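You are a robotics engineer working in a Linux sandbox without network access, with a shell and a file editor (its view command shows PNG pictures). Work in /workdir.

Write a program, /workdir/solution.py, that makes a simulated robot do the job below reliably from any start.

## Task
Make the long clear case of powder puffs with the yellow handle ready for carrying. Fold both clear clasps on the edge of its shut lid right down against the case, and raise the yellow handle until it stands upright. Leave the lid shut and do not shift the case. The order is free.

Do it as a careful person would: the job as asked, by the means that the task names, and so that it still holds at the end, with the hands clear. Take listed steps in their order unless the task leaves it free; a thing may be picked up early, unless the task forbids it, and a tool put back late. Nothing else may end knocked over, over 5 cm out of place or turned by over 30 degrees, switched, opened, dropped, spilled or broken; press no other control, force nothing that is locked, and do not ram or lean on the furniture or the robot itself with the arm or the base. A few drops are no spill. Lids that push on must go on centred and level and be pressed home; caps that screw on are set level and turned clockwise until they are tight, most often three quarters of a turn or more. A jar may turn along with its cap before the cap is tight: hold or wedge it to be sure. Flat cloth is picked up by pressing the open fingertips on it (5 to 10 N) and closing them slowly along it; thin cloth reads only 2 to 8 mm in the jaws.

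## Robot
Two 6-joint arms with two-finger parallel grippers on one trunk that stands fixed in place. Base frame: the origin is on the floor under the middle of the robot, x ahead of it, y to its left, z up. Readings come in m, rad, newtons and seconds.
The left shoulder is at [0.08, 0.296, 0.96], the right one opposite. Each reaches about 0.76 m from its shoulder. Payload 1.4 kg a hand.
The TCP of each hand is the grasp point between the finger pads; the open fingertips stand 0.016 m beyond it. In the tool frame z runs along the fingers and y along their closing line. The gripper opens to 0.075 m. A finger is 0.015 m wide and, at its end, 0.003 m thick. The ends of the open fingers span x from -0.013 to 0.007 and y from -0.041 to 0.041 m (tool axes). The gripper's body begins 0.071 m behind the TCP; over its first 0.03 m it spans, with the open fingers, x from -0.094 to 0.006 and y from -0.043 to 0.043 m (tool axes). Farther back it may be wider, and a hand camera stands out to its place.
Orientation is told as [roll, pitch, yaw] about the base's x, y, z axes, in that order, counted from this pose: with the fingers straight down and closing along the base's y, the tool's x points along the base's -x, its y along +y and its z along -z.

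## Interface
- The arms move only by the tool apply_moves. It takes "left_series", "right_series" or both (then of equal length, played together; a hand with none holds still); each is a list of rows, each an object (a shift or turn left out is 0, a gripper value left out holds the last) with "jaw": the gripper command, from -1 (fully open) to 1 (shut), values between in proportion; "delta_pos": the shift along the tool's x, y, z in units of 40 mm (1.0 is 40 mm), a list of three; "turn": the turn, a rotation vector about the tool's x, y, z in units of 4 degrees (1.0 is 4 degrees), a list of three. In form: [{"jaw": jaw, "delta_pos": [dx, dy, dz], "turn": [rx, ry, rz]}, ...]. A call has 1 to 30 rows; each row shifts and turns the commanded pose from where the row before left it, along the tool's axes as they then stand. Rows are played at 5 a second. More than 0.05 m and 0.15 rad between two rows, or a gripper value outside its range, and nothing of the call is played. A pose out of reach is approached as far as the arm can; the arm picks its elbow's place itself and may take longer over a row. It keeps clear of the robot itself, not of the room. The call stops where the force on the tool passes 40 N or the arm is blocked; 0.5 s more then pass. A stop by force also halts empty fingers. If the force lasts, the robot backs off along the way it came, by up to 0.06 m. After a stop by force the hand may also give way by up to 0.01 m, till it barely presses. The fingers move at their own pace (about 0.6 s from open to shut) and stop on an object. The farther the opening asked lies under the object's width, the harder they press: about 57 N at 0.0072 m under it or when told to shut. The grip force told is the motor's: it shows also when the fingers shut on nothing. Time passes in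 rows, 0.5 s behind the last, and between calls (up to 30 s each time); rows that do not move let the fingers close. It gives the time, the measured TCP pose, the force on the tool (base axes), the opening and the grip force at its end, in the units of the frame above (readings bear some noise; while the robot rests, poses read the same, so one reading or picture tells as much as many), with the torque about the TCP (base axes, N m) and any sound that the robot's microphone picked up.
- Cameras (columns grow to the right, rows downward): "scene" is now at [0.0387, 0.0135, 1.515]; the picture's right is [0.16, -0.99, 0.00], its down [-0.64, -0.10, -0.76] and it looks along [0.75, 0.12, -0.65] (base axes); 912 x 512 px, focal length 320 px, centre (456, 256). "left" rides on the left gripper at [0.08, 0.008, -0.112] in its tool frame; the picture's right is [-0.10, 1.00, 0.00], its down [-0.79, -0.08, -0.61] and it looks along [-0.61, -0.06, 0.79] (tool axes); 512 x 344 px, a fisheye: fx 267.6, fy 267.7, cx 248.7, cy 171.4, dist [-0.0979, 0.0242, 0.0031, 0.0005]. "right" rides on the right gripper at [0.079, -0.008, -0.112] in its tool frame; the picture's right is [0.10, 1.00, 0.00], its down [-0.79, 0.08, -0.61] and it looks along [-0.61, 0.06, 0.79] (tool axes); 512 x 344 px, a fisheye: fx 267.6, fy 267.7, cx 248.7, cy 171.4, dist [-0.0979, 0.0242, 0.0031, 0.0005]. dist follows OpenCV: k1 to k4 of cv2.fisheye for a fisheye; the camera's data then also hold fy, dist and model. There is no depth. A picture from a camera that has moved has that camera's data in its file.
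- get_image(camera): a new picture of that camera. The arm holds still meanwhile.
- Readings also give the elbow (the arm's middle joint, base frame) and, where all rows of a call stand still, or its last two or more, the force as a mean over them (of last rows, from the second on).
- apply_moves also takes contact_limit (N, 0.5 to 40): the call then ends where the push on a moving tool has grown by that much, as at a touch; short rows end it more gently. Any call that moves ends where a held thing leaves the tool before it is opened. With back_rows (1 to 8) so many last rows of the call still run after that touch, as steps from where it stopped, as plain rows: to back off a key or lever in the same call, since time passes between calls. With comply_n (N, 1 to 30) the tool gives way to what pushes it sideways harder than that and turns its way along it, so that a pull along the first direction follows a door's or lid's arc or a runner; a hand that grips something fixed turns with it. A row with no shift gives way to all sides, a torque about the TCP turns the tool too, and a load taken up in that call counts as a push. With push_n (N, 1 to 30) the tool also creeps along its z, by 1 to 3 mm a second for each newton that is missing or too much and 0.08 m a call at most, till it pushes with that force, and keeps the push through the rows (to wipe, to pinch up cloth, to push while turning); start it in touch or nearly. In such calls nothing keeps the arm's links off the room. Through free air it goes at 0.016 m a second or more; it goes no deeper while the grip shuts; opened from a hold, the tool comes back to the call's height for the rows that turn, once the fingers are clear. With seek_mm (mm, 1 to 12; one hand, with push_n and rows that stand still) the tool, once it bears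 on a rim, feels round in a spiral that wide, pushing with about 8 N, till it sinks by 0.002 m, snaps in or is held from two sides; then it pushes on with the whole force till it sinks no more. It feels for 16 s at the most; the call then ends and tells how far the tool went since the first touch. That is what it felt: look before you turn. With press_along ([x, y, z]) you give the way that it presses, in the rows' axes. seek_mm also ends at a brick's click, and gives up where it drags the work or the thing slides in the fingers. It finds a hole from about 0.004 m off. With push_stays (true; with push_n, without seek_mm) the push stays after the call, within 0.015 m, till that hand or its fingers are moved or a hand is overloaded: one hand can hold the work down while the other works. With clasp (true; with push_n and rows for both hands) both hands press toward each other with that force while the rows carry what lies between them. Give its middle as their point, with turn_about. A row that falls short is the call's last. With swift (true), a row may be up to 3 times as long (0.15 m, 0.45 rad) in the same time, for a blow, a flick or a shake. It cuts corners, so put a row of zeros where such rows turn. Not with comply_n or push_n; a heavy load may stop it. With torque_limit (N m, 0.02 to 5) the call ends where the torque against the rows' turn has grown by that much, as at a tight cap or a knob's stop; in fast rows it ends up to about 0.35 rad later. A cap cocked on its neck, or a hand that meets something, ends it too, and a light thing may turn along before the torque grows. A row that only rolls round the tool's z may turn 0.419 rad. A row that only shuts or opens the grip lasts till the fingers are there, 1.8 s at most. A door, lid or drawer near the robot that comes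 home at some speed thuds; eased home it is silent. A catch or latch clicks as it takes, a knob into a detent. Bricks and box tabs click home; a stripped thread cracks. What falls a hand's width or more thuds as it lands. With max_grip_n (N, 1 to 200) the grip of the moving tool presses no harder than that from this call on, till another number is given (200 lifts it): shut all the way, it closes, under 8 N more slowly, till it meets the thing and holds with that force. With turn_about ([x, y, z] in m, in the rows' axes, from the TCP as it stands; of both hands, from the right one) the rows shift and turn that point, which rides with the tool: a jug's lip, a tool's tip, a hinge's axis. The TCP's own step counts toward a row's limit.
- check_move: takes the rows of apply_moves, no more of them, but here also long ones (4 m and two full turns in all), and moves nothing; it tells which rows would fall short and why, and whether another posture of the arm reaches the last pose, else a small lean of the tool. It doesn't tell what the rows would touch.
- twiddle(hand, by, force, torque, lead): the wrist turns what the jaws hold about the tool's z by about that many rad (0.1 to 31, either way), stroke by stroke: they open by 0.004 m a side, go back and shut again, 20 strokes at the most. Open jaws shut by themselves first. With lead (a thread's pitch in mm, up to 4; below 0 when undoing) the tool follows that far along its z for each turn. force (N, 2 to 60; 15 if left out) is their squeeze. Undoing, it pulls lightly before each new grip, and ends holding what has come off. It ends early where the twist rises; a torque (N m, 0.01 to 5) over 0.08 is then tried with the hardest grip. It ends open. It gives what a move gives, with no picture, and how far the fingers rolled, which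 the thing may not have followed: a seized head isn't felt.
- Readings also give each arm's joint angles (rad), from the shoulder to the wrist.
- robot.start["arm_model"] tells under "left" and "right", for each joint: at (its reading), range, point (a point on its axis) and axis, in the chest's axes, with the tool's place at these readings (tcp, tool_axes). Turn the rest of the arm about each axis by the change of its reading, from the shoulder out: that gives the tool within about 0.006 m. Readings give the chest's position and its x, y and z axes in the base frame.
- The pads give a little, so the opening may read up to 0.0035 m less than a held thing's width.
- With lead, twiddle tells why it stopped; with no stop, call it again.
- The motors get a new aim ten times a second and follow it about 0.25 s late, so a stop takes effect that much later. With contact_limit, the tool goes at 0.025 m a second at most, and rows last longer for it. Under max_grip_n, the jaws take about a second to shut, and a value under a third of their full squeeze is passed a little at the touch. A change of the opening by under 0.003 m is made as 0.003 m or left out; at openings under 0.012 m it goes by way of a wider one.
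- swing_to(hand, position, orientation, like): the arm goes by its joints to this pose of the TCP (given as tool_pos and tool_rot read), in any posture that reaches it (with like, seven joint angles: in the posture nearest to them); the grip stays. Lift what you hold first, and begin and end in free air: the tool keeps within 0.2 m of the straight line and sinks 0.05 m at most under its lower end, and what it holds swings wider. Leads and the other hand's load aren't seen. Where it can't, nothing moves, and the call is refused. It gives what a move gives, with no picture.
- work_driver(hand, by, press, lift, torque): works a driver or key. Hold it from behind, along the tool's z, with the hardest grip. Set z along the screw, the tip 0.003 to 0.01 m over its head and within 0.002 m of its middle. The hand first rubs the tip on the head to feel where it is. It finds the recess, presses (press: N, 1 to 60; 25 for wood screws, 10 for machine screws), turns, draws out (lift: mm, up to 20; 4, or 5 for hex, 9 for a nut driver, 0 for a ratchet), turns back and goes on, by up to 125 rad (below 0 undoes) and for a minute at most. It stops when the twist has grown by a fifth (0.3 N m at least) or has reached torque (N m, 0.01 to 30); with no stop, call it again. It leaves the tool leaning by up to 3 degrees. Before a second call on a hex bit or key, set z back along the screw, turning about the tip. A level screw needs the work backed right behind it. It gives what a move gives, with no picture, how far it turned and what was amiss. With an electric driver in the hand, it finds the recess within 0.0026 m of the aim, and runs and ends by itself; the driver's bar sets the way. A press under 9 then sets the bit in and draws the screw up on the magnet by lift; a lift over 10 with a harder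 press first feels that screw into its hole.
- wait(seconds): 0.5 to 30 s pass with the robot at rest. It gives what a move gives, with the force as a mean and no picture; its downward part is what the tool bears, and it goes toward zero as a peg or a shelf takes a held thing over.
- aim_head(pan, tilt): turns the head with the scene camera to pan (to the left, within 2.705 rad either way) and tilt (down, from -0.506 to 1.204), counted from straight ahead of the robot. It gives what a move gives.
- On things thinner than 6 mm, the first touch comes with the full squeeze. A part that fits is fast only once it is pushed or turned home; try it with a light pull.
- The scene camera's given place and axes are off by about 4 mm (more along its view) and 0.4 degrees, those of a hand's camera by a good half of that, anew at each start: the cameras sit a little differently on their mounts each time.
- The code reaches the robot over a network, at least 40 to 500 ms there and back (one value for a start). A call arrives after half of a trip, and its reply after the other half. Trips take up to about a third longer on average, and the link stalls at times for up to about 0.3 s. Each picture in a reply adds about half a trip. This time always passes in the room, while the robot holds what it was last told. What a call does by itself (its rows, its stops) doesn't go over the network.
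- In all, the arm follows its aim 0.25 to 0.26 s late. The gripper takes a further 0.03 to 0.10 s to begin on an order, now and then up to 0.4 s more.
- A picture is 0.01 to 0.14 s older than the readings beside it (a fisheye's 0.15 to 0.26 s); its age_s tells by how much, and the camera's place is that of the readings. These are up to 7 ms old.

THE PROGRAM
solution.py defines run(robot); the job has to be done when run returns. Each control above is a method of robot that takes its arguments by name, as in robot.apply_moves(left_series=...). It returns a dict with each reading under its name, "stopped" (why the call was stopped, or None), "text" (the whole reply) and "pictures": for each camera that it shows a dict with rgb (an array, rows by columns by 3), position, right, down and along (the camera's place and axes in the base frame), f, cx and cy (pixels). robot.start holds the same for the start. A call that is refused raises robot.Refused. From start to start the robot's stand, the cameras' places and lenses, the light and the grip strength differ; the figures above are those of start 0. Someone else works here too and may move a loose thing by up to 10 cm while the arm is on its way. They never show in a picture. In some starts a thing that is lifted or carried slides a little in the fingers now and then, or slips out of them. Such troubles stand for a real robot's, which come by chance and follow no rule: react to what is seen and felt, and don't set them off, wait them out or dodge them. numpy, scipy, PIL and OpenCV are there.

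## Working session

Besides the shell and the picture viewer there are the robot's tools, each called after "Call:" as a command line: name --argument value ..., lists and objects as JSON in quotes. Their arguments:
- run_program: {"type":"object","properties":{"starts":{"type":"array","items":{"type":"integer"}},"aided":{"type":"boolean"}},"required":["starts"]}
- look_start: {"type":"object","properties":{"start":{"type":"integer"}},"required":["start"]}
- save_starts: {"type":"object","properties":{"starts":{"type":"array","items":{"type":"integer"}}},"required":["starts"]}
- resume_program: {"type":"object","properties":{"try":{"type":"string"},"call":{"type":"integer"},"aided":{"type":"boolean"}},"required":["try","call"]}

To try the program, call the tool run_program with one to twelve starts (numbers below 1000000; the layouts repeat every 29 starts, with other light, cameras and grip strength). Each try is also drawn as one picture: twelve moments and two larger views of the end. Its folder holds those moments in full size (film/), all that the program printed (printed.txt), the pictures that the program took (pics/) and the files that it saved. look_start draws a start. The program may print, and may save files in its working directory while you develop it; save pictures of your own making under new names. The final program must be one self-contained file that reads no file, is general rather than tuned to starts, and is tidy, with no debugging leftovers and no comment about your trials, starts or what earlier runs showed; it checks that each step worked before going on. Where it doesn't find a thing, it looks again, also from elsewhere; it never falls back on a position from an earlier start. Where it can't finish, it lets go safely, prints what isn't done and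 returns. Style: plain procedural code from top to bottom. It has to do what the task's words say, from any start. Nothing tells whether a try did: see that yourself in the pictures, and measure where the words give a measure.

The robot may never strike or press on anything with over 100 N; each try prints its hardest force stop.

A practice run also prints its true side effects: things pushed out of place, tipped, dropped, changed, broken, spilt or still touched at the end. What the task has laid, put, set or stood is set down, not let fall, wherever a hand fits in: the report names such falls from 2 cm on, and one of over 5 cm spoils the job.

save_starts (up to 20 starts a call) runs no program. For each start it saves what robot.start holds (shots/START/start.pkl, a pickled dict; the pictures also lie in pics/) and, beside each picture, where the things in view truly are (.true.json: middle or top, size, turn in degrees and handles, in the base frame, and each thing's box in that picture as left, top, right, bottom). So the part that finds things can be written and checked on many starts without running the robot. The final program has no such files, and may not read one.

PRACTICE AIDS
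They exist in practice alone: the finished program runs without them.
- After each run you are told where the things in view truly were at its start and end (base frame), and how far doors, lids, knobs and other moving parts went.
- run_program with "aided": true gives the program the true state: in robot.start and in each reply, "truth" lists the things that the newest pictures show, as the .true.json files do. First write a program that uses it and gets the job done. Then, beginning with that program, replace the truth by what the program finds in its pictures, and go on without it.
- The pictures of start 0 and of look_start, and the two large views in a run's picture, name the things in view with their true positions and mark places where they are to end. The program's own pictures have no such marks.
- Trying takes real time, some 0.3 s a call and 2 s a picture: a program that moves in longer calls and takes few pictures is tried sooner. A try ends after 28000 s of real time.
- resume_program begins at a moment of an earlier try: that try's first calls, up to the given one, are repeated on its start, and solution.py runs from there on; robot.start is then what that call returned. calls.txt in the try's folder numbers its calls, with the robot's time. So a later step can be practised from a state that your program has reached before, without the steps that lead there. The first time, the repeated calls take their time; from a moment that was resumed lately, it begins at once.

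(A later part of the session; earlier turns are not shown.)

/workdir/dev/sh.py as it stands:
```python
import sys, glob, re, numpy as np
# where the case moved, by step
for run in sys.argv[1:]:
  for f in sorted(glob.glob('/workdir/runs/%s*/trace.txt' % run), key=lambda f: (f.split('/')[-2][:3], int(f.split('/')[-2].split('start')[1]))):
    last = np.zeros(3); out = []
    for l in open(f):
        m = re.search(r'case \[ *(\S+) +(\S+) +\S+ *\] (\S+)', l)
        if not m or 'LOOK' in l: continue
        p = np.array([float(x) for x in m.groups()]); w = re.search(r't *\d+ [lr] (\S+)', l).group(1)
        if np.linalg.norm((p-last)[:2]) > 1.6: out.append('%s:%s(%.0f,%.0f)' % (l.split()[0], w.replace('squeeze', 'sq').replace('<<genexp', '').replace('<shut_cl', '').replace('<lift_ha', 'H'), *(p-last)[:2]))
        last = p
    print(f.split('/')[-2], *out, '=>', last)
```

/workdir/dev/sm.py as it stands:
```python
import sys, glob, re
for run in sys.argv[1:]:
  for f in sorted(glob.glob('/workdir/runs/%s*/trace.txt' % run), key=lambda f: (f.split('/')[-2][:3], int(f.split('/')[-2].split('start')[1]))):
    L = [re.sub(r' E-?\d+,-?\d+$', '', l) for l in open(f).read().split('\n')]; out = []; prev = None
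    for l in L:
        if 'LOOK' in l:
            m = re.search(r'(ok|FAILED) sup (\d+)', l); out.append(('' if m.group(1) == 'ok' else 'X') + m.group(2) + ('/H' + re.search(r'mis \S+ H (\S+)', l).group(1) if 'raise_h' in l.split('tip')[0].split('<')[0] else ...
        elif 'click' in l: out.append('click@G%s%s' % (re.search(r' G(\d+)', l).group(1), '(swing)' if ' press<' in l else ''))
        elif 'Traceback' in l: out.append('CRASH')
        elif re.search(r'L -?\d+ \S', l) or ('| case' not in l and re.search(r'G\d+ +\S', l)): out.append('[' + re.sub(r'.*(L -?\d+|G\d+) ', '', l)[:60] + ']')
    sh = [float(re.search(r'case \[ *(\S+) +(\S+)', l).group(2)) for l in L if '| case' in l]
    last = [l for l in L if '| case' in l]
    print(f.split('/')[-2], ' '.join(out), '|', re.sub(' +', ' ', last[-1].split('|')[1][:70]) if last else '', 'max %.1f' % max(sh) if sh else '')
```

Call:
run_program --starts '[0,1,2,5,22,7]' --aided true

```text
start 0: the program ran to its end; ended at 207 s after 108 calls; force stops 0; side effects: none; picture: runs/032_start0/film.png
truly, at the start (base frame, m): carry handle middle [0.572, 0.148, 0.829], turned to -0.0 degrees (shut 0.0, open 90.0); stained powder puff middle [0.46, 0.207, 0.779]; powder puff middle [0.469, 0.198, 0.778]; powder puff middle [0.478, 0.196, 0.779]; powder puff middle [0.484, 0.191, 0.78]; powder puff middle [0.492, 0.174, 0.777]; powder puff middle [0.501, 0.172, 0.776]; powder puff middle [0.508, 0.167, 0.78]; powder puff middle [0.51, 0.157, 0.777]; powder puff middle [0.525, 0.154, 0.778]; puff case lid middle [0.552, 0.127, 0.822], turned to -0.0 degrees (shut 0.0, open 184.0); powder puff middle [0.525, 0.142, 0.777]; powder puff middle [0.543, 0.139, 0.779]; powder puff middle [0.543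, 0.127, 0.777]; puff case middle [0.55, 0.125, 0.779], turned -45.0 degrees; powder puff middle [0.554, 0.115, 0.775]
truly, at the end (base frame, m): left clasp middle [0.467, 0.142, 0.807], turned to -0.0 degrees (shut 0.0, open 100.0); right clasp middle [0.573, 0.039, 0.807], turned to -0.0 degrees (shut 0.0, open 100.0); carry handle middle [0.56, 0.132, 0.858], turned to 87.5 degrees (shut 0.0, open 90.0); stained powder puff middle [0.466, 0.208, 0.779]; powder puff middle [0.475, 0.2, 0.778]; powder puff middle [0.484, 0.198, 0.779]; powder puff middle [0.491, 0.193, 0.78]; powder puff middle [0.499, 0.177, 0.777]; powder compact lid middle [0.243, 0.685, 0.799], turned to 110.0 degrees (shut 0.0, open 125.0); powder compact middle [0.198, 0.651, 0.756], turned -53.0 degrees; powder puff middle [0.509, 0.174, 0.776]; powder puff middle [0.515, 0.169, 0.78]; powder puff middle [0.518, 0.159, 0.777]; powder puff middle [0.532, 0.157, 0.778]; powder puff middle [0.533, 0.145, 0.777]; puff case lid middle [0.559, 0.131, 0.822], turned to -0.0 degrees (shut 0.0, open 184.0)
truly, parts that move: carry handle turns from 0 (shut) to 90 (open) degrees: -0 at the start, -0 to 87.5 on the way, 87.5 at the end; puff case lid turns from 0 (shut) to 184 (open) degrees: -0 at the start, -0 to -0 on the way, -0 at the end; powder compact lid turns from 0 (shut) to 125 (open) degrees: 110 at the start, 110 to 110 on the way, 110 at the end; left clasp turns from 0 (shut) to 100 (open) degrees: 74.8 at the start, -0 to 74.8 on the way, -0 at the end; right clasp turns from 0 (shut) to 100 (open) degrees: 74.8 at the start, -0 to 74.8 on the way, -0 at the end
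Both clasps clicked shut and the handle stands upright.

start 1: the program ran to its end; ended at 204 s after 113 calls; force stops 0; side effects: none; picture: runs/032_start1/film.png
truly, at the start (base frame, m): left clasp middle [0.42, 0.029, 0.817], turned to 74.8 degrees (shut 0.0, open 100.0); right clasp middle [0.524, -0.075, 0.817], turned to 74.8 degrees (shut 0.0, open 100.0); carry handle middle [0.537, 0.042, 0.829], turned to -0.0 degrees (shut 0.0, open 90.0); stained powder puff middle [0.425, 0.101, 0.779]; powder puff middle [0.433, 0.093, 0.778]; powder puff middle [0.443, 0.09, 0.779]; powder puff middle [0.449, 0.085, 0.78]; powder puff middle [0.457, 0.068, 0.777]; powder puff middle [0.466, 0.066, 0.776]; powder puff middle [0.472, 0.061, 0.78]; powder puff middle [0.475, 0.051, 0.777]; powder puff middle [0.49, 0.048, 0.778]; puff case lid middle [0.516, 0.021, 0.822], turned to -0.0 degrees (shut 0.0, open 184.0); powder puff middle [0.49, 0.036, 0.777]; powder puff middle [0.508, 0.033, 0.779]; powder puff middle [0.508, 0.021, 0.777]
truly, at the end (base frame, m): left clasp middle [0.422, 0.033, 0.807], turned to -0.0 degrees (shut 0.0, open 100.0); right clasp middle [0.529, -0.069, 0.807], turned to -0.0 degrees (shut 0.0, open 100.0); carry handle middle [0.515, 0.024, 0.858], turned to 87.7 degrees (shut 0.0, open 90.0); powder compact lid middle [0.208, 0.579, 0.799], turned to 110.0 degrees (shut 0.0, open 125.0); powder compact middle [0.162, 0.545, 0.756], turned -53.0 degrees; stained powder puff middle [0.421, 0.1, 0.779]; powder puff middle [0.429, 0.092, 0.778]; powder puff middle [0.438, 0.09, 0.779]; powder puff middle [0.445, 0.084, 0.78]; powder puff middle [0.453, 0.069, 0.777]; powder puff middle [0.463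, 0.066, 0.776]; powder puff middle [0.469, 0.061, 0.78]; powder puff middle [0.472, 0.051, 0.777]; locking flap middle [0.693, 0.385, 0.893], turned to -0.0 degrees (shut 0.0, open 100.0); powder puff middle [0.487, 0.049, 0.778]
truly, parts that move: left clasp turns from 0 (shut) to 100 (open) degrees: 74.8 at the start, -0 to 74.8 on the way, -0 at the end; right clasp turns from 0 (shut) to 100 (open) degrees: 74.8 at the start, -0 to 74.8 on the way, -0 at the end; carry handle turns from 0 (shut) to 90 (open) degrees: -0 at the start, -0 to 87.7 on the way, 87.7 at the end; puff case lid turns from 0 (shut) to 184 (open) degrees: -0 at the start, -0 to 0.4 on the way, -0 at the end; powder compact lid turns from 0 (shut) to 125 (open) degrees: 110 at the start, 110 to 110 on the way, 110 at the end; locking flap turns from 0 (shut) to 100 (open) degrees: -0 at the start, -0 to -0 on the way, -0 at the end
Both clasps clicked shut and the handle stands upright.

start 2: the program ran to its end; ended at 169 s after 95 calls; force stops 0; side effects: none; picture: runs/032_start2/film.png
truly, at the start (base frame, m): left clasp middle [0.455, 0.065, 0.817], turned to 74.8 degrees (shut 0.0, open 100.0); right clasp middle [0.56, -0.04, 0.817], turned to 74.8 degrees (shut 0.0, open 100.0); carry handle middle [0.572, 0.077, 0.829], turned to -0.0 degrees (shut 0.0, open 90.0); stained powder puff middle [0.46, 0.136, 0.779]; powder puff middle [0.468, 0.128, 0.778]; powder puff middle [0.478, 0.125, 0.779]; powder puff middle [0.484, 0.12, 0.78]; powder puff middle [0.492, 0.104, 0.777]; powder puff middle [0.501, 0.101, 0.776]; powder puff middle [0.508, 0.096, 0.78]; powder puff middle [0.51, 0.086, 0.777]; powder puff middle [0.525, 0.084, 0.778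]; puff case lid middle [0.552, 0.057, 0.822], turned to -0.0 degrees (shut 0.0, open 184.0); powder puff middle [0.525, 0.071, 0.777]; powder puff middle [0.543, 0.068, 0.779]; powder puff middle [0.543, 0.057, 0.777]
truly, at the end (base frame, m): left clasp middle [0.465, 0.069, 0.807], turned to -0.0 degrees (shut 0.0, open 100.0); right clasp middle [0.572, -0.034, 0.807], turned to -0.0 degrees (shut 0.0, open 100.0); carry handle middle [0.558, 0.058, 0.858], turned to 89.7 degrees (shut 0.0, open 90.0); powder compact lid middle [0.243, 0.614, 0.799], turned to 110.0 degrees (shut 0.0, open 125.0); stained powder puff middle [0.465, 0.136, 0.779]; powder puff middle [0.473, 0.128, 0.778]; powder puff middle [0.482, 0.125, 0.779]; powder puff middle [0.489, 0.12, 0.78]; powder puff middle [0.497, 0.104, 0.777]; powder puff middle [0.507, 0.102, 0.776]; powder puff middle [0.513, 0.097, 0.78]; powder puff middle [0.516, 0.087, 0.777]
truly, parts that move: left clasp turns from 0 (shut) to 100 (open) degrees: 74.8 at the start, -0 to 74.8 on the way, -0 at the end; right clasp turns from 0 (shut) to 100 (open) degrees: 74.8 at the start, -0 to 74.8 on the way, -0 at the end; carry handle turns from 0 (shut) to 90 (open) degrees: -0 at the start, -0 to 89.7 on the way, 89.7 at the end; puff case lid turns from 0 (shut) to 184 (open) degrees: -0 at the start, -0 to 0.3 on the way, -0 at the end; powder compact lid turns from 0 (shut) to 125 (open) degrees: 110 at the start, 110 to 110 on the way, 110 at the end
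Both clasps clicked shut and the handle stands upright.

start 5: the program ran to its end; ended at 176 s after 110 calls; force stops 0; side effects: none; picture: runs/032_start5/film.png
truly, at the start (base frame, m): left clasp middle [0.317, -0.326, 0.817], turned to 74.8 degrees (shut 0.0, open 100.0); right clasp middle [0.317, -0.474, 0.817], turned to 74.8 degrees (shut 0.0, open 100.0); carry handle middle [0.409, -0.4, 0.829], turned to -0.0 degrees (shut 0.0, open 90.0); puff case lid middle [0.38, -0.4, 0.822], turned to -0.0 degrees (shut 0.0, open 184.0); powder puff middle [0.372, -0.35, 0.777]; powder puff middle [0.377, -0.341, 0.78]; powder puff middle [0.371, -0.325, 0.777]; powder puff middle [0.372, -0.371, 0.777]; powder puff middle [0.377, -0.308, 0.78]; powder puff middle [0.376, -0.333, 0.776]; powder puff middle [0.38, -0.363, 0.778]; powder puff middle [0.372, -0.291, 0.778]; powder puff middle [0.377, -0.299, 0.779]; powder puff middle [0.374, -0.394, 0.777]; powder puff middle [0.382, -0.386, 0.779]; stained powder puff middle [0.372, -0.279, 0.779]
truly, at the end (base frame, m): left clasp middle [0.326, -0.325, 0.807], turned to -0.0 degrees (shut 0.0, open 100.0); right clasp middle [0.327, -0.473, 0.807], turned to -0.0 degrees (shut 0.0, open 100.0); carry handle middle [0.383, -0.398, 0.858], turned to 89.7 degrees (shut 0.0, open 90.0); puff case lid middle [0.383, -0.398, 0.822], turned to -0.0 degrees (shut 0.0, open 184.0); powder puff middle [0.374, -0.369, 0.777]; powder puff middle [0.374, -0.348, 0.777]; powder puff middle [0.377, -0.392, 0.777]; powder puff middle [0.379, -0.339, 0.78]; powder puff middle [0.385, -0.384, 0.779]; powder puff middle [0.383, -0.36, 0.778]; powder puff middle [0.373, -0.323, 0.777];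 powder puff middle [0.378, -0.419, 0.778]; powder puff middle [0.373, -0.428, 0.777]; powder puff middle [0.376, -0.409, 0.775]; powder puff middle [0.378, -0.331, 0.776]; powder puff middle [0.372, -0.436, 0.776]
truly, parts that move: left clasp turns from 0 (shut) to 100 (open) degrees: 74.8 at the start, 0 to 74.8 on the way, -0 at the end; right clasp turns from 0 (shut) to 100 (open) degrees: 74.8 at the start, 0 to 74.8 on the way, -0 at the end; carry handle turns from 0 (shut) to 90 (open) degrees: -0 at the start, -0 to 89.7 on the way, 89.7 at the end; puff case lid turns from 0 (shut) to 184 (open) degrees: -0 at the start, -0 to -0 on the way, -0 at the end; locking flap turns from 0 (shut) to 100 (open) degrees: -0 at the start, -0 to -0 on the way, -0 at the end
Both clasps clicked shut and the handle stands upright.

start 22: the program ran to its end; ended at 184 s after 100 calls; force stops 0; side effects: none; picture: runs/032_start22/film.png
truly, at the start (base frame, m): left clasp middle [0.384, 0.065, 0.817], turned to 74.8 degrees (shut 0.0, open 100.0); carry handle middle [0.501, 0.077, 0.829], turned to -0.0 degrees (shut 0.0, open 90.0); stained powder puff middle [0.39, 0.136, 0.779]; powder puff middle [0.398, 0.128, 0.778]; powder puff middle [0.407, 0.125, 0.779]; powder puff middle [0.413, 0.12, 0.78]; powder puff middle [0.421, 0.104, 0.777]; powder puff middle [0.431, 0.101, 0.776]; powder puff middle [0.437, 0.096, 0.78]; puff case lid middle [0.481, 0.057, 0.822], turned to -0.0 degrees (shut 0.0, open 184.0); powder puff middle [0.44, 0.086, 0.777]; powder puff middle [0.455, 0.084, 0.778]; powder puff middle [0.455, 0.071, 0.777]; powder puff middle [0.473, 0.068, 0.779]; powder puff middle [0.473, 0.057, 0.777]; puff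 case middle [0.479, 0.055, 0.779], turned -45.0 degrees
truly, at the end (base frame, m): left clasp middle [0.396, 0.071, 0.807], turned to -0.0 degrees (shut 0.0, open 100.0); right clasp middle [0.5, -0.034, 0.807], turned to -0.0 degrees (shut 0.0, open 100.0); carry handle middle [0.488, 0.058, 0.858], turned to 90.8 degrees (shut 0.0, open 90.0); stained powder puff middle [0.397, 0.139, 0.779]; powder compact middle [0.127, 0.58, 0.756], turned -53.0 degrees; powder puff middle [0.405, 0.13, 0.778]; powder puff middle [0.414, 0.127, 0.779]; powder puff middle [0.421, 0.122, 0.78]; powder puff middle [0.429, 0.106, 0.777]; powder puff middle [0.438, 0.103, 0.776]; powder puff middle [0.444, 0.098, 0.78]; powder puff middle [0.447, 0.088, 0.777]; locking flap middle [0.658, 0.421, 0.893], turned to -0.0 degrees (shut 0.0, open 100.0); powder puff middle [0.462, 0.085, 0.778]; powder puff middle [0.462, 0.073, 0.777]; puff case lid middle [0.488, 0.058, 0.822], turned to -0.0 degrees (shut 0.0, open 184.0)
truly, parts that move: left clasp turns from 0 (shut) to 100 (open) degrees: 74.8 at the start, -0 to 74.8 on the way, -0 at the end; carry handle turns from 0 (shut) to 90 (open) degrees: -0 at the start, -0 to 90.8 on the way, 90.8 at the end; puff case lid turns from 0 (shut) to 184 (open) degrees: -0 at the start, -0 to -0 on the way, -0 at the end; right clasp turns from 0 (shut) to 100 (open) degrees: 74.8 at the start, -0 to 74.8 on the way, -0 at the end; powder compact lid turns from 0 (shut) to 125 (open) degrees: 110 at the start, 110 to 110 on the way, 110 at the end; locking flap turns from 0 (shut) to 100 (open) degrees: -0 at the start, -0 to -0 on the way, -0 at the end
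Both clasps clicked shut and the handle stands upright.

start 7: the program ran to its end; ended at 204 s after 103 calls; force stops 0; side effects: none; picture: runs/032_start7/film.png
truly, at the start (base frame, m): left clasp middle [0.42, 0.029, 0.817], turned to 74.8 degrees (shut 0.0, open 100.0); carry handle middle [0.537, 0.042, 0.829], turned to -0.0 degrees (shut 0.0, open 90.0); stained powder puff middle [0.425, 0.101, 0.779]; powder puff middle [0.433, 0.093, 0.778]; powder puff middle [0.443, 0.09, 0.779]; powder puff middle [0.449, 0.085, 0.78]; powder puff middle [0.457, 0.068, 0.777]; powder puff middle [0.472, 0.061, 0.78]; powder puff middle [0.475, 0.051, 0.777]; puff case lid middle [0.516, 0.021, 0.822], turned to -0.0 degrees (shut 0.0, open 184.0); powder puff middle [0.49, 0.048, 0.778]; powder puff middle [0.49, 0.036, 0.777]; powder puff middle [0.508, 0.033, 0.779]; powder puff middle [0.508, 0.021, 0.777]; puff case middle [0.514, 0.019, 0.779], turned -45.0 degrees; powder puff middle [0.519, 0.009, 0.775]
truly, at the end (base frame, m): left clasp middle [0.429, 0.035, 0.807], turned to -0.0 degrees (shut 0.0, open 100.0); right clasp middle [0.535, -0.069, 0.807], turned to -0.0 degrees (shut 0.0, open 100.0); carry handle middle [0.52, 0.021, 0.858], turned to 94.6 degrees (shut 0.0, open 90.0); stained powder puff middle [0.43, 0.102, 0.779]; powder puff middle [0.438, 0.094, 0.778]; powder puff middle [0.448, 0.091, 0.779]; powder puff middle [0.454, 0.086, 0.78]; powder puff middle [0.462, 0.07, 0.777]; powder puff middle [0.471, 0.067, 0.776]; powder puff middle [0.477, 0.062, 0.78]; locking flap middle [0.693, 0.385, 0.893], turned to -0.0 degrees (shut 0.0, open 100.0)
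truly, parts that move: left clasp turns from 0 (shut) to 100 (open) degrees: 74.8 at the start, -0 to 74.8 on the way, -0 at the end; carry handle turns from 0 (shut) to 90 (open) degrees: -0 at the start, -0 to 96 on the way, 94.6 at the end; puff case lid turns from 0 (shut) to 184 (open) degrees: -0 at the start, -0 to -0 on the way, -0 at the end; powder compact lid turns from 0 (shut) to 125 (open) degrees: 110 at the start, 110 to 110 on the way, 110 at the end; right clasp turns from 0 (shut) to 100 (open) degrees: 74.8 at the start, -0 to 74.8 on the way, -0 at the end; locking flap turns from 0 (shut) to 100 (open) degrees: -0 at the start, -0 to -0 on the way, -0 at the end
Both clasps clicked shut and the handle stands upright.
```

```bash
cd /workdir/dev; python3 sm.py 032 | cut -c1-330; python3 sh.py 032; for s in 0 1 2 5 7 22; do echo == $s; grep -E "JUMP|LOOK|find" ../runs/032_start$s/trace.txt | grep -A2 JUMP | cut -c1-150 | grep -v '^--'; done
```

```text
032_start0 82 103 44 97 83 73 click@G39 51 93 44 44 click@G43(swing) X44 61 41 39 X39 35 48 40 37 36 40 38/H53 40/H83 38/H86 38/H87 |  case [2.1 7.8 0. ] 0.8 H 88 C [-0. -0.] L -0 max 7.8
032_start1 76 94 55 83 75 63 click@G42(swing) X63 66 88 47 48 click@G38(swing) X48 63 37 41 46 54 37 39 44 42 62 35 38 44 42 39/H54 41/H79 41/H87 |  case [-2.8 -0. 0. ] 1.2 H 88 C [-0. -0.] L -0 max 2.8
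032_start2 87 105 57 93 81 75 click@G40(swing) X75 74 100 49 51 click@G39(swing) 54 59 44 39 42 44 39 40 38 40 [stopped in row 2 (left hand): the held thing left the tool; ] 40/H54 39/H84 39/H90 |  case [2.8 4.2 0. ] 1.2 H 90 C [-0. -0.] L -0 max 4.9
032_start5 87 X87 80 95 59 52 click@G35(swing) 47 86 52 52 click@G33(swing) [right hand out of reach, approached as far as the arm can: r] 36 60 41 41 X41 59 62 44 43 46 44 45/H57 46/H86 47/H90 |  case [-2. 3. 0.] 0.6 H 90 C [-0. -0.] L -0 max 7.0
032_start7 66 91 45 82 73 62 click@G39(swing) 49 83 50 45 click@G39(swing) 58 61 44 40 X40 62 58 40 42 38 43 42/H53 43/H85 41/H95 42/H93 |  case [2.8 5.7 0. ] 0.4 H 95 C [-0. -0.] L -0 max 5.7
032_start22 76 97 50 88 80 74 click@G35(swing) 51 84 51 49 click@G32(swing) X49 51 38 38 X38 39 36 35 39 45 40/H51 39/H86 39/H85 40/H89 |  case [4.2 5.7 0. ] -0.4 H 91 C [-0. -0.] L -0 max 5.7
032_start0 31:grip<sq(0,3) 32:press<sq(1,-2) 56:grip<sq(-1,2) 91:moveH(2,1) => [2.1 7.8 0.8]
032_start1 100:moveH(-4,-3) => [-2.8 -0.   1.2]
032_start2 82:moveH(2,-1) => [2.8 4.2 1.2]
032_start5 29:move(0,2) 30:move(-1,2) 97:moveH(-2,-3) => [-2.   3.   0.6]
032_start7 85:moveH(2,2) => [2.8 5.7 0.4]
032_start22 82:gripH(1,2) 83:moveH(4,2) => [ 4.2  5.7 -0.4]
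== 0
    JUMP survey1 [ 17.  -53.5   0.5] -14
  5   LOOK survey<shut_cl  tip [ -29.6 -154.8   83. ] ok sup 82 mis 0.34 H -1 err [ 1.1 -0.6 -4.8] [-0.4  0.1  1.2] | case [0. 0. 0.] 0.0 H -0 C [74.8
  7   LOOK survey<shut_cl  tip [ -2.9 -99.1  82.7] ok sup 103 mis 0.43 H -3 err [-2.3  1.7 -3.4] [-1.5 -0.   0.7] | case [0. 0. 0.] 0.0 H -0 C [74.8 7
    JUMP hover1 [68.7 56.2 -1.4] 12
 12   LOOK shut_cl         tip [-13.5 -13.6  22.8] ok sup 44 mis 0.46 H -2 err [ 2.7 -3.7 -7.3] [ 0.6 -0.   1.3] | case [0. 0. 0.] 0.0 H -0 C [74.8 74
 17   LOOK survey<shut_cl  tip [ -4.4 -97.1  85.8] ok sup 97 mis 0.42 H -2 err [-0.6 -0.1 -4.1] [-0.6 -0.1  0.9] | case [0. 0. 0.] 0.0 H -0 C [74.8 74
    JUMP hover3 [-10.3 -83.1  -0.5] 1
 42   LOOK shut_cl         tip [  54.2 -125.3   56.1] ok sup 51 mis 0.47 H -3 err [-2.7 -1.4 -3.1] [-0.7 -0.5  0.7] | case [-0.7  2.1  0. ] 0.0 H -0 C
 45   LOOK survey<shut_cl  tip [  2.3 -97.7  77.9] ok sup 93 mis 0.42 H -3 err [ 0.6 -0.3 -4.5] [-0.2 -0.4  0.6] | case [-0.7  2.1  0. ] 0.0 H -0 C [-
    JUMP survey4 [70.3 54.5  0.9] -15
 66   LOOK survey<raise_h  tip [-99.8  -0.7  79.6] FAILED sup 44 mis 0.44 H -2 err [-88.8 -62.   -6.4] [ 0.4 -0.5 16.9] | case [0.  5.7 0. ] 0.8 H -0 
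find (array([543.1, 138.2, 845.5]), 92)
    JUMP hover6 [41.2 -8.2  1.7] 7
 76   LOOK lift_ha<raise_h tip [ 0.9 34.4 29.6] FAILED sup 39 mis 0.48 H -2 err [-42.2   6.   -8.4] [-2.6 -1.9 -4.1] | case [0.  5.7 0. ] 0.8 H -0 C [
 78   LOOK survey<raise_h  tip [-54.8 -18.6  91.1] ok sup 35 mis 0.56 H -2 err [-1.1 -4.3 -0.6] [-3.5  0.5  3.4] | case [0.  5.7 0. ] 0.8 H -0 C [-0. 
== 1
    JUMP survey1 [ 74.9 -11.3   1.5] -6
  4   LOOK survey<shut_cl  tip [  51.7 -122.9   76.5] ok sup 76 mis 0.34 H -0 err [-0.  -3.8 -3.9] [-0.   3.1 -1.9] | case [0. 0. 0.] 0.0 H -0 C [74.8
  6   LOOK survey<shut_cl  tip [  -1.2 -100.7   78.2] ok sup 94 mis 0.42 H -5 err [ 0.1 -2.  -1.9] [-2.7  2.  -3.1] | case [0. 0. 0.] 0.0 H -0 C [74.8
    JUMP hover1 [57.1 79.9 -5.8] 3
  9   LOOK shut_cl         tip [-26.2  34.6  46. ] ok sup 55 mis 0.51 H -3 err [ 6.8 -1.6 -4.3] [-2.2  2.5 -2.6] | case [0. 0. 0.] 0.0 H -0 C [74.8 74
 12   LOOK survey<shut_cl  tip [  -1.7 -103.5   76.8] ok sup 83 mis 0.41 H -2 err [ 0.1 -5.  -5. ] [-0.9  2.8 -2.1] | case [0. 0. 0.] 0.0 H -0 C [74.8
    JUMP hover3 [ 73.8 -59.2  -2.1] 6
 33   LOOK shut_cl         tip [ 70.8 -44.3  47. ] FAILED sup 63 mis 0.39 H -2 err [-77.   33.   -9.8] [-0.4  1.9 -8.2] | case [0.  1.4 0. ] 0.0 H -0 
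 36   LOOK survey<shut_cl  tip [  84.7 -146.6   84.6] ok sup 66 mis 0.33 H -1 err [-0.1 -4.8 -3.8] [-0.1  2.9 -2.8] | case [0.  1.4 0. ] 0.0 H -0 C [-
    JUMP survey4 [-45.2  88.    0.5] -6
 60   LOOK survey<raise_h  tip [-100.3   -0.1   78.7] FAILED sup 48 mis 0.47 H -3 err [ 44.6 -94.9   3.1] [-0.4  1.6  4.2] | case [0.  2.8 0. ] 0.4 H 
find (array([505.7,  32. , 838.4]), 74)
    JUMP hover6 [ -1.  -74.9   0.8] 3
 71   LOOK lift_ha<raise_h tip [ -8.7 -45.5  29.1] ok sup 46 mis 0.39 H -2 err [ -5.7  19.3 -23.3] [-1.   7.5  1.9] | case [0.  2.8 0. ] 0.4 H -0 C [-
 73   LOOK survey<raise_h  tip [-97.4  -2.5  62.1] ok sup 54 mis 0.46 H -5 err [  0.6  14.2 -31.3] [-2.4  5.5  1.7] | case [0.  2.8 0. ] 0.4 H -0 C [-
== 2
    JUMP survey1 [ 75.  -11.    0.7] -6
  5   LOOK survey<shut_cl  tip [  62.4 -125.3   73.2] ok sup 87 mis 0.40 H -0 err [  1.2  -1.2 -10.9] [-2.7 -1.1 -1.7] | case [0. 0. 0.] 0.0 H -0 C [7
  7   LOOK survey<shut_cl  tip [   2.7 -102.4   85.8] ok sup 105 mis 0.42 H -2 err [ 4.  -0.6 -7.4] [-4.1 -2.2 -2. ] | case [0. 0. 0.] 0.0 H -0 C [74.
    JUMP hover1 [55.7 81.1 -3.8] 3
 10   LOOK shut_cl         tip [-33.2  39.   46.5] ok sup 57 mis 0.49 H -2 err [  6.   -0.9 -18.1] [-4.5 -1.6 -1.9] | case [0. 0. 0.] 0.0 H -0 C [74.8
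 13   LOOK survey<shut_cl  tip [   1.5 -102.4   74.3] ok sup 93 mis 0.42 H -2 err [  2.4  -1.3 -11.6] [-2.9 -1.5 -2.1] | case [0. 0. 0.] 0.0 H -0 C [7
    JUMP hover3 [ 74.3 -58.2   6.5] 6
 34   LOOK shut_cl         tip [ 71.3 -42.8  49.1] FAILED sup 75 mis 0.39 H -1 err [-77.9  35.7  -9.3] [-2.8 -2.9 -8. ] | case [0.  1.4 0. ] -0.4 H -0
 37   LOOK survey<shut_cl  tip [  89.1 -149.9   78.9] ok sup 74 mis 0.35 H -1 err [  0.7  -3.6 -10.4] [-3.  -1.1 -2.6] | case [0.  1.4 0. ] -0.4 H -0 
    JUMP survey4 [-47.2  86.6  -7.1] -6
 60   LOOK survey<raise_h  tip [-138.2   82.7   89.6] ok sup 54 mis 0.49 H -2 err [  0.2  -7.3 -10.5] [ 0.8 -2.1  2.6] | case [0.  4.2 0. ] 0.0 H -0 C
 62   LOOK survey<raise_h  tip [-107.     4.7   91.4] ok sup 59 mis 0.55 H -2 err [-2.5 -1.4  3.2] [0.9 1.4 1.6] | case [0.  4.2 0. ] 0.0 H -0 C [-0. 
    JUMP hover6 [ -2.9 -74.8   1.6] 3
 69   LOOK lift_ha<raise_h tip [ -1.6 -43.7  32.4] ok sup 42 mis 0.37 H -2 err [-2.7  1.2 -2. ] [-0.5 -0.4  0.1] | case [0.  4.2 0. ] 0.0 H -0 C [-0. 
 71   LOOK survey<raise_h  tip [-89.2  -2.3  69. ] ok sup 44 mis 0.56 H -3 err [  7.4  -1.4 -15.2] [ 1.5 -2.7  1.9] | case [0.  4.2 0. ] 0.0 H -0 C [-
== 5
    JUMP survey1 [62.9 -2.1  1.1] -14
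  6   LOOK survey<shut_cl  tip [  33.9 -113.7   78.3] ok sup 87 mis 0.42 H -0 err [ 0.1 -1.7 -0.6] [ 1.   0.4 -3. ] | case [0. 0. 0.] 0.0 H -0 C [74.8
    JUMP hover1 [ 75.7 -19.   -0.8] 0
 11   LOOK shut_cl         tip [-83.5 -44.4  49.2] FAILED sup 87 mis 0.42 H -0 err [-73.5  20.    1.3] [ 1.   0.4 -3.2] | case [0. 0. 0.] 0.0 H -0 C [
 17   LOOK survey<shut_cl  tip [  77.4 -117.4   80.5] ok sup 80 mis 0.35 H -1 err [ 0.8 -2.6 -1.8] [ 0.1  0.6 -2.6] | case [0. 0. 0.] 0.0 H -0 C [74.8
    JUMP hover3 [-3.8 50.4 -0.5] 15
 44   LOOK shut_cl         tip [56.8 26.3 46.2] ok sup 47 mis 0.51 H -1 err [ 2.1  1.8 -1.5] [-1.3  0.3 -2.6] | case [-1.  5.  0.] -1.1 H -0 C [-0.  7
 49   LOOK survey<shut_cl  tip [   5.4 -108.7   78.6] ok sup 86 mis 0.42 H -1 err [ 1.8 -2.8 -1. ] [ 1.1  0.5 -3.1] | case [-1.  5.  0.] -1.1 H -0 C [
    JUMP survey4 [-26.4  94.5   0.4] -13
 70   LOOK survey<raise_h  tip [-140.   166.6   90.3] ok sup 36 mis 0.73 H 1 err [-13.6 -24.1  -0.7] [ 5.4 -1.8  4.9] | case [0. 7. 0.] -0.6 H -0 C [-
 73   LOOK survey<raise_h  tip [-100.1   22.1   93.1] ok sup 60 mis 0.52 H 1 err [ 0.6  2.3 -1.1] [ 4.2 -1.3 -0.8] | case [0. 7. 0.] -0.6 H -0 C [-0. 
    JUMP hover6 [ 20.1 -62.7  -0.2] 10
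 79   LOOK lift_ha<raise_h tip [-0.2 34.9 31.7] FAILED sup 41 mis 0.46 H 1 err [-22.6  60.1   1.9] [ -0.5   1.6 -13.8] | case [0. 7. 0.] -0.6 H -0 C [
 82   LOOK survey<raise_h  tip [-65.8 -76.7  71.2] ok sup 59 mis 0.43 H -1 err [ 1.4  6.  -2.6] [ 3.9 -1.  -2.1] | case [0. 7. 0.] -0.6 H -0 C [-0. -0
== 7
    JUMP survey1 [-39.2 -82.4  -0.3] 4
  4   LOOK survey<shut_cl  tip [ -28.2 -189.1   82. ] ok sup 66 mis 0.33 H -0 err [ 3.7 -1.7 -4.3] [-0.9 -0.9  4.1] | case [0. 0. 0.] 0.0 H -0 C [74.8
  7   LOOK survey<shut_cl  tip [   6.9 -101.7   80.9] ok sup 91 mis 0.43 H -3 err [ 3.3 -0.8 -2.6] [-2.7 -0.7  3.3] | case [0. 0. 0.] 0.0 H -0 C [74.8
    JUMP hover1 [-67.6  -7.9  -0.6] 10
 10   LOOK shut_cl         tip [-135.5  -66.9   41.8] ok sup 45 mis 0.36 H -3 err [  4.8  -3.5 -11.8] [-1.3 -1.9  3.3] | case [0. 0. 0.] 0.0 H -0 C [7
 13   LOOK survey<shut_cl  tip [  -6.8 -102.7   85.2] ok sup 82 mis 0.43 H -6 err [-0.1  2.3 -2.8] [-4.2 -1.8  2.8] | case [0. 0. 0.] 0.0 H -0 C [74.8
    JUMP hover3 [-83.4  25.2  -2. ] -2
 34   LOOK shut_cl         tip [-17.2 -22.8  44.7] ok sup 49 mis 0.47 H -2 err [ 0.5 -4.1 -9.9] [-0.6 -2.1  3. ] | case [0.  1.4 0. ] -0.4 H -0 C [-0.
 37   LOOK survey<shut_cl  tip [  0.1 -97.7  84.5] ok sup 83 mis 0.41 H -1 err [ 4.1 -1.7 -5.9] [-1.2 -1.4  3. ] | case [0.  1.4 0. ] -0.4 H -0 C [-0.
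    JUMP survey4 [-39.   53.9  -1.1] 12
 59   LOOK survey<raise_h  tip [-142.6   38.5   84.8] ok sup 58 mis 0.48 H -1 err [ 0.2 -2.8 -3.2] [ 1.2 -0.2  3.2] | case [0.  2.8 0. ] 0.4 H -0 C [-
 61   LOOK survey<raise_h  tip [-102.2   -2.7   88.7] ok sup 61 mis 0.53 H -1 err [-1.  -3.   3.5] [2.4 1.8 3.6] | case [0.  2.8 0. ] 0.4 H -0 C [-0. 
    JUMP hover6 [-20.2 -68.8   0. ] -7
 68   LOOK lift_ha<raise_h tip [ 1.2 35.3 30.9] FAILED sup 40 mis 0.45 H -1 err [22.6 64.1  0.1] [-0.6 -1.4  8.5] | case [0.  2.8 0. ] 0.4 H -0 C [-0.
 71   LOOK survey<raise_h  tip [-126.5  -52.2   77.5] ok sup 62 mis 0.48 H -1 err [ 0.6 -2.3 -2.8] [ 1.8 -0.   3.2] | case [0.  2.8 0. ] 0.4 H -0 C [-
== 22
    JUMP survey1 [ 17.  -53.6   0.5] -14
  4   LOOK survey<shut_cl  tip [ -12.2 -160.5   75.2] ok sup 76 mis 0.34 H -0 err [ 4.9 -2.9 -5.8] [-1.5 -1.8  1.8] | case [0. 0. 0.] 0.0 H -0 C [74.8
  7   LOOK survey<shut_cl  tip [ -0.3 -96.6  81.6] ok sup 97 mis 0.41 H -4 err [ 2.6  0.6 -4.2] [-3.  -1.9  1.4] | case [0. 0. 0.] 0.0 H -0 C [74.8 74
    JUMP hover1 [68.1 57.  -0.6] 12
 10   LOOK shut_cl         tip [-14.2  10.7  46.7] ok sup 50 mis 0.47 H -3 err [ 2.3 -1.3 -9.1] [-1.2 -2.3  1.5] | case [0. 0. 0.] 0.0 H -0 C [74.8 74
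 13   LOOK survey<shut_cl  tip [   1.  -101.1   80.2] ok sup 88 mis 0.41 H -2 err [ 4.2 -1.6 -6.4] [-1.7 -2.1  0.7] | case [0. 0. 0.] 0.0 H -0 C [74.8
    JUMP hover3 [ -9.8 -83.2   1.6] 1
 34   LOOK shut_cl         tip [  55.1 -127.6   48.6] ok sup 51 mis 0.47 H -4 err [ 0.4  0.2 -4.4] [-3.  -2.1  0.7] | case [0. 0. 0.] 0.0 H -0 C [-0. 
 37   LOOK survey<shut_cl  tip [   4.1 -100.    83.4] ok sup 84 mis 0.42 H -5 err [ 3.2  0.2 -5.1] [-3.2 -2.5  0.2] | case [0. 0. 0.] 0.0 H -0 C [-0. 
    JUMP survey4 [70.3 54.5  1. ] -15
 58   LOOK survey<raise_h  tip [-99.9  -2.1  79. ] FAILED sup 49 mis 0.46 H -3 err [-88.4 -59.9 -15.3] [-2.5 -2.2 16.5] | case [0.  1.4 0. ] 0.4 H -0 
find (array([473.6,  53.1, 840.6]), 73)
    JUMP hover6 [ 40.8 -10.   -0.5] 7
 68   LOOK lift_ha<raise_h tip [ 0.2 33.3 27.5] FAILED sup 38 mis 0.46 H -2 err [-36.3  11.9  -8.9] [-1.2  0.9 -7. ] | case [0.  1.4 0. ] 0.4 H -0 C [
 70   LOOK survey<raise_h  tip [-58.7 -20.7  81.5] ok sup 39 mis 0.56 H -2 err [-0.3  2.9 -7.1] [-0.2  1.9  1.7] | case [0.  1.4 0. ] 0.4 H -0 C [-0. 
```

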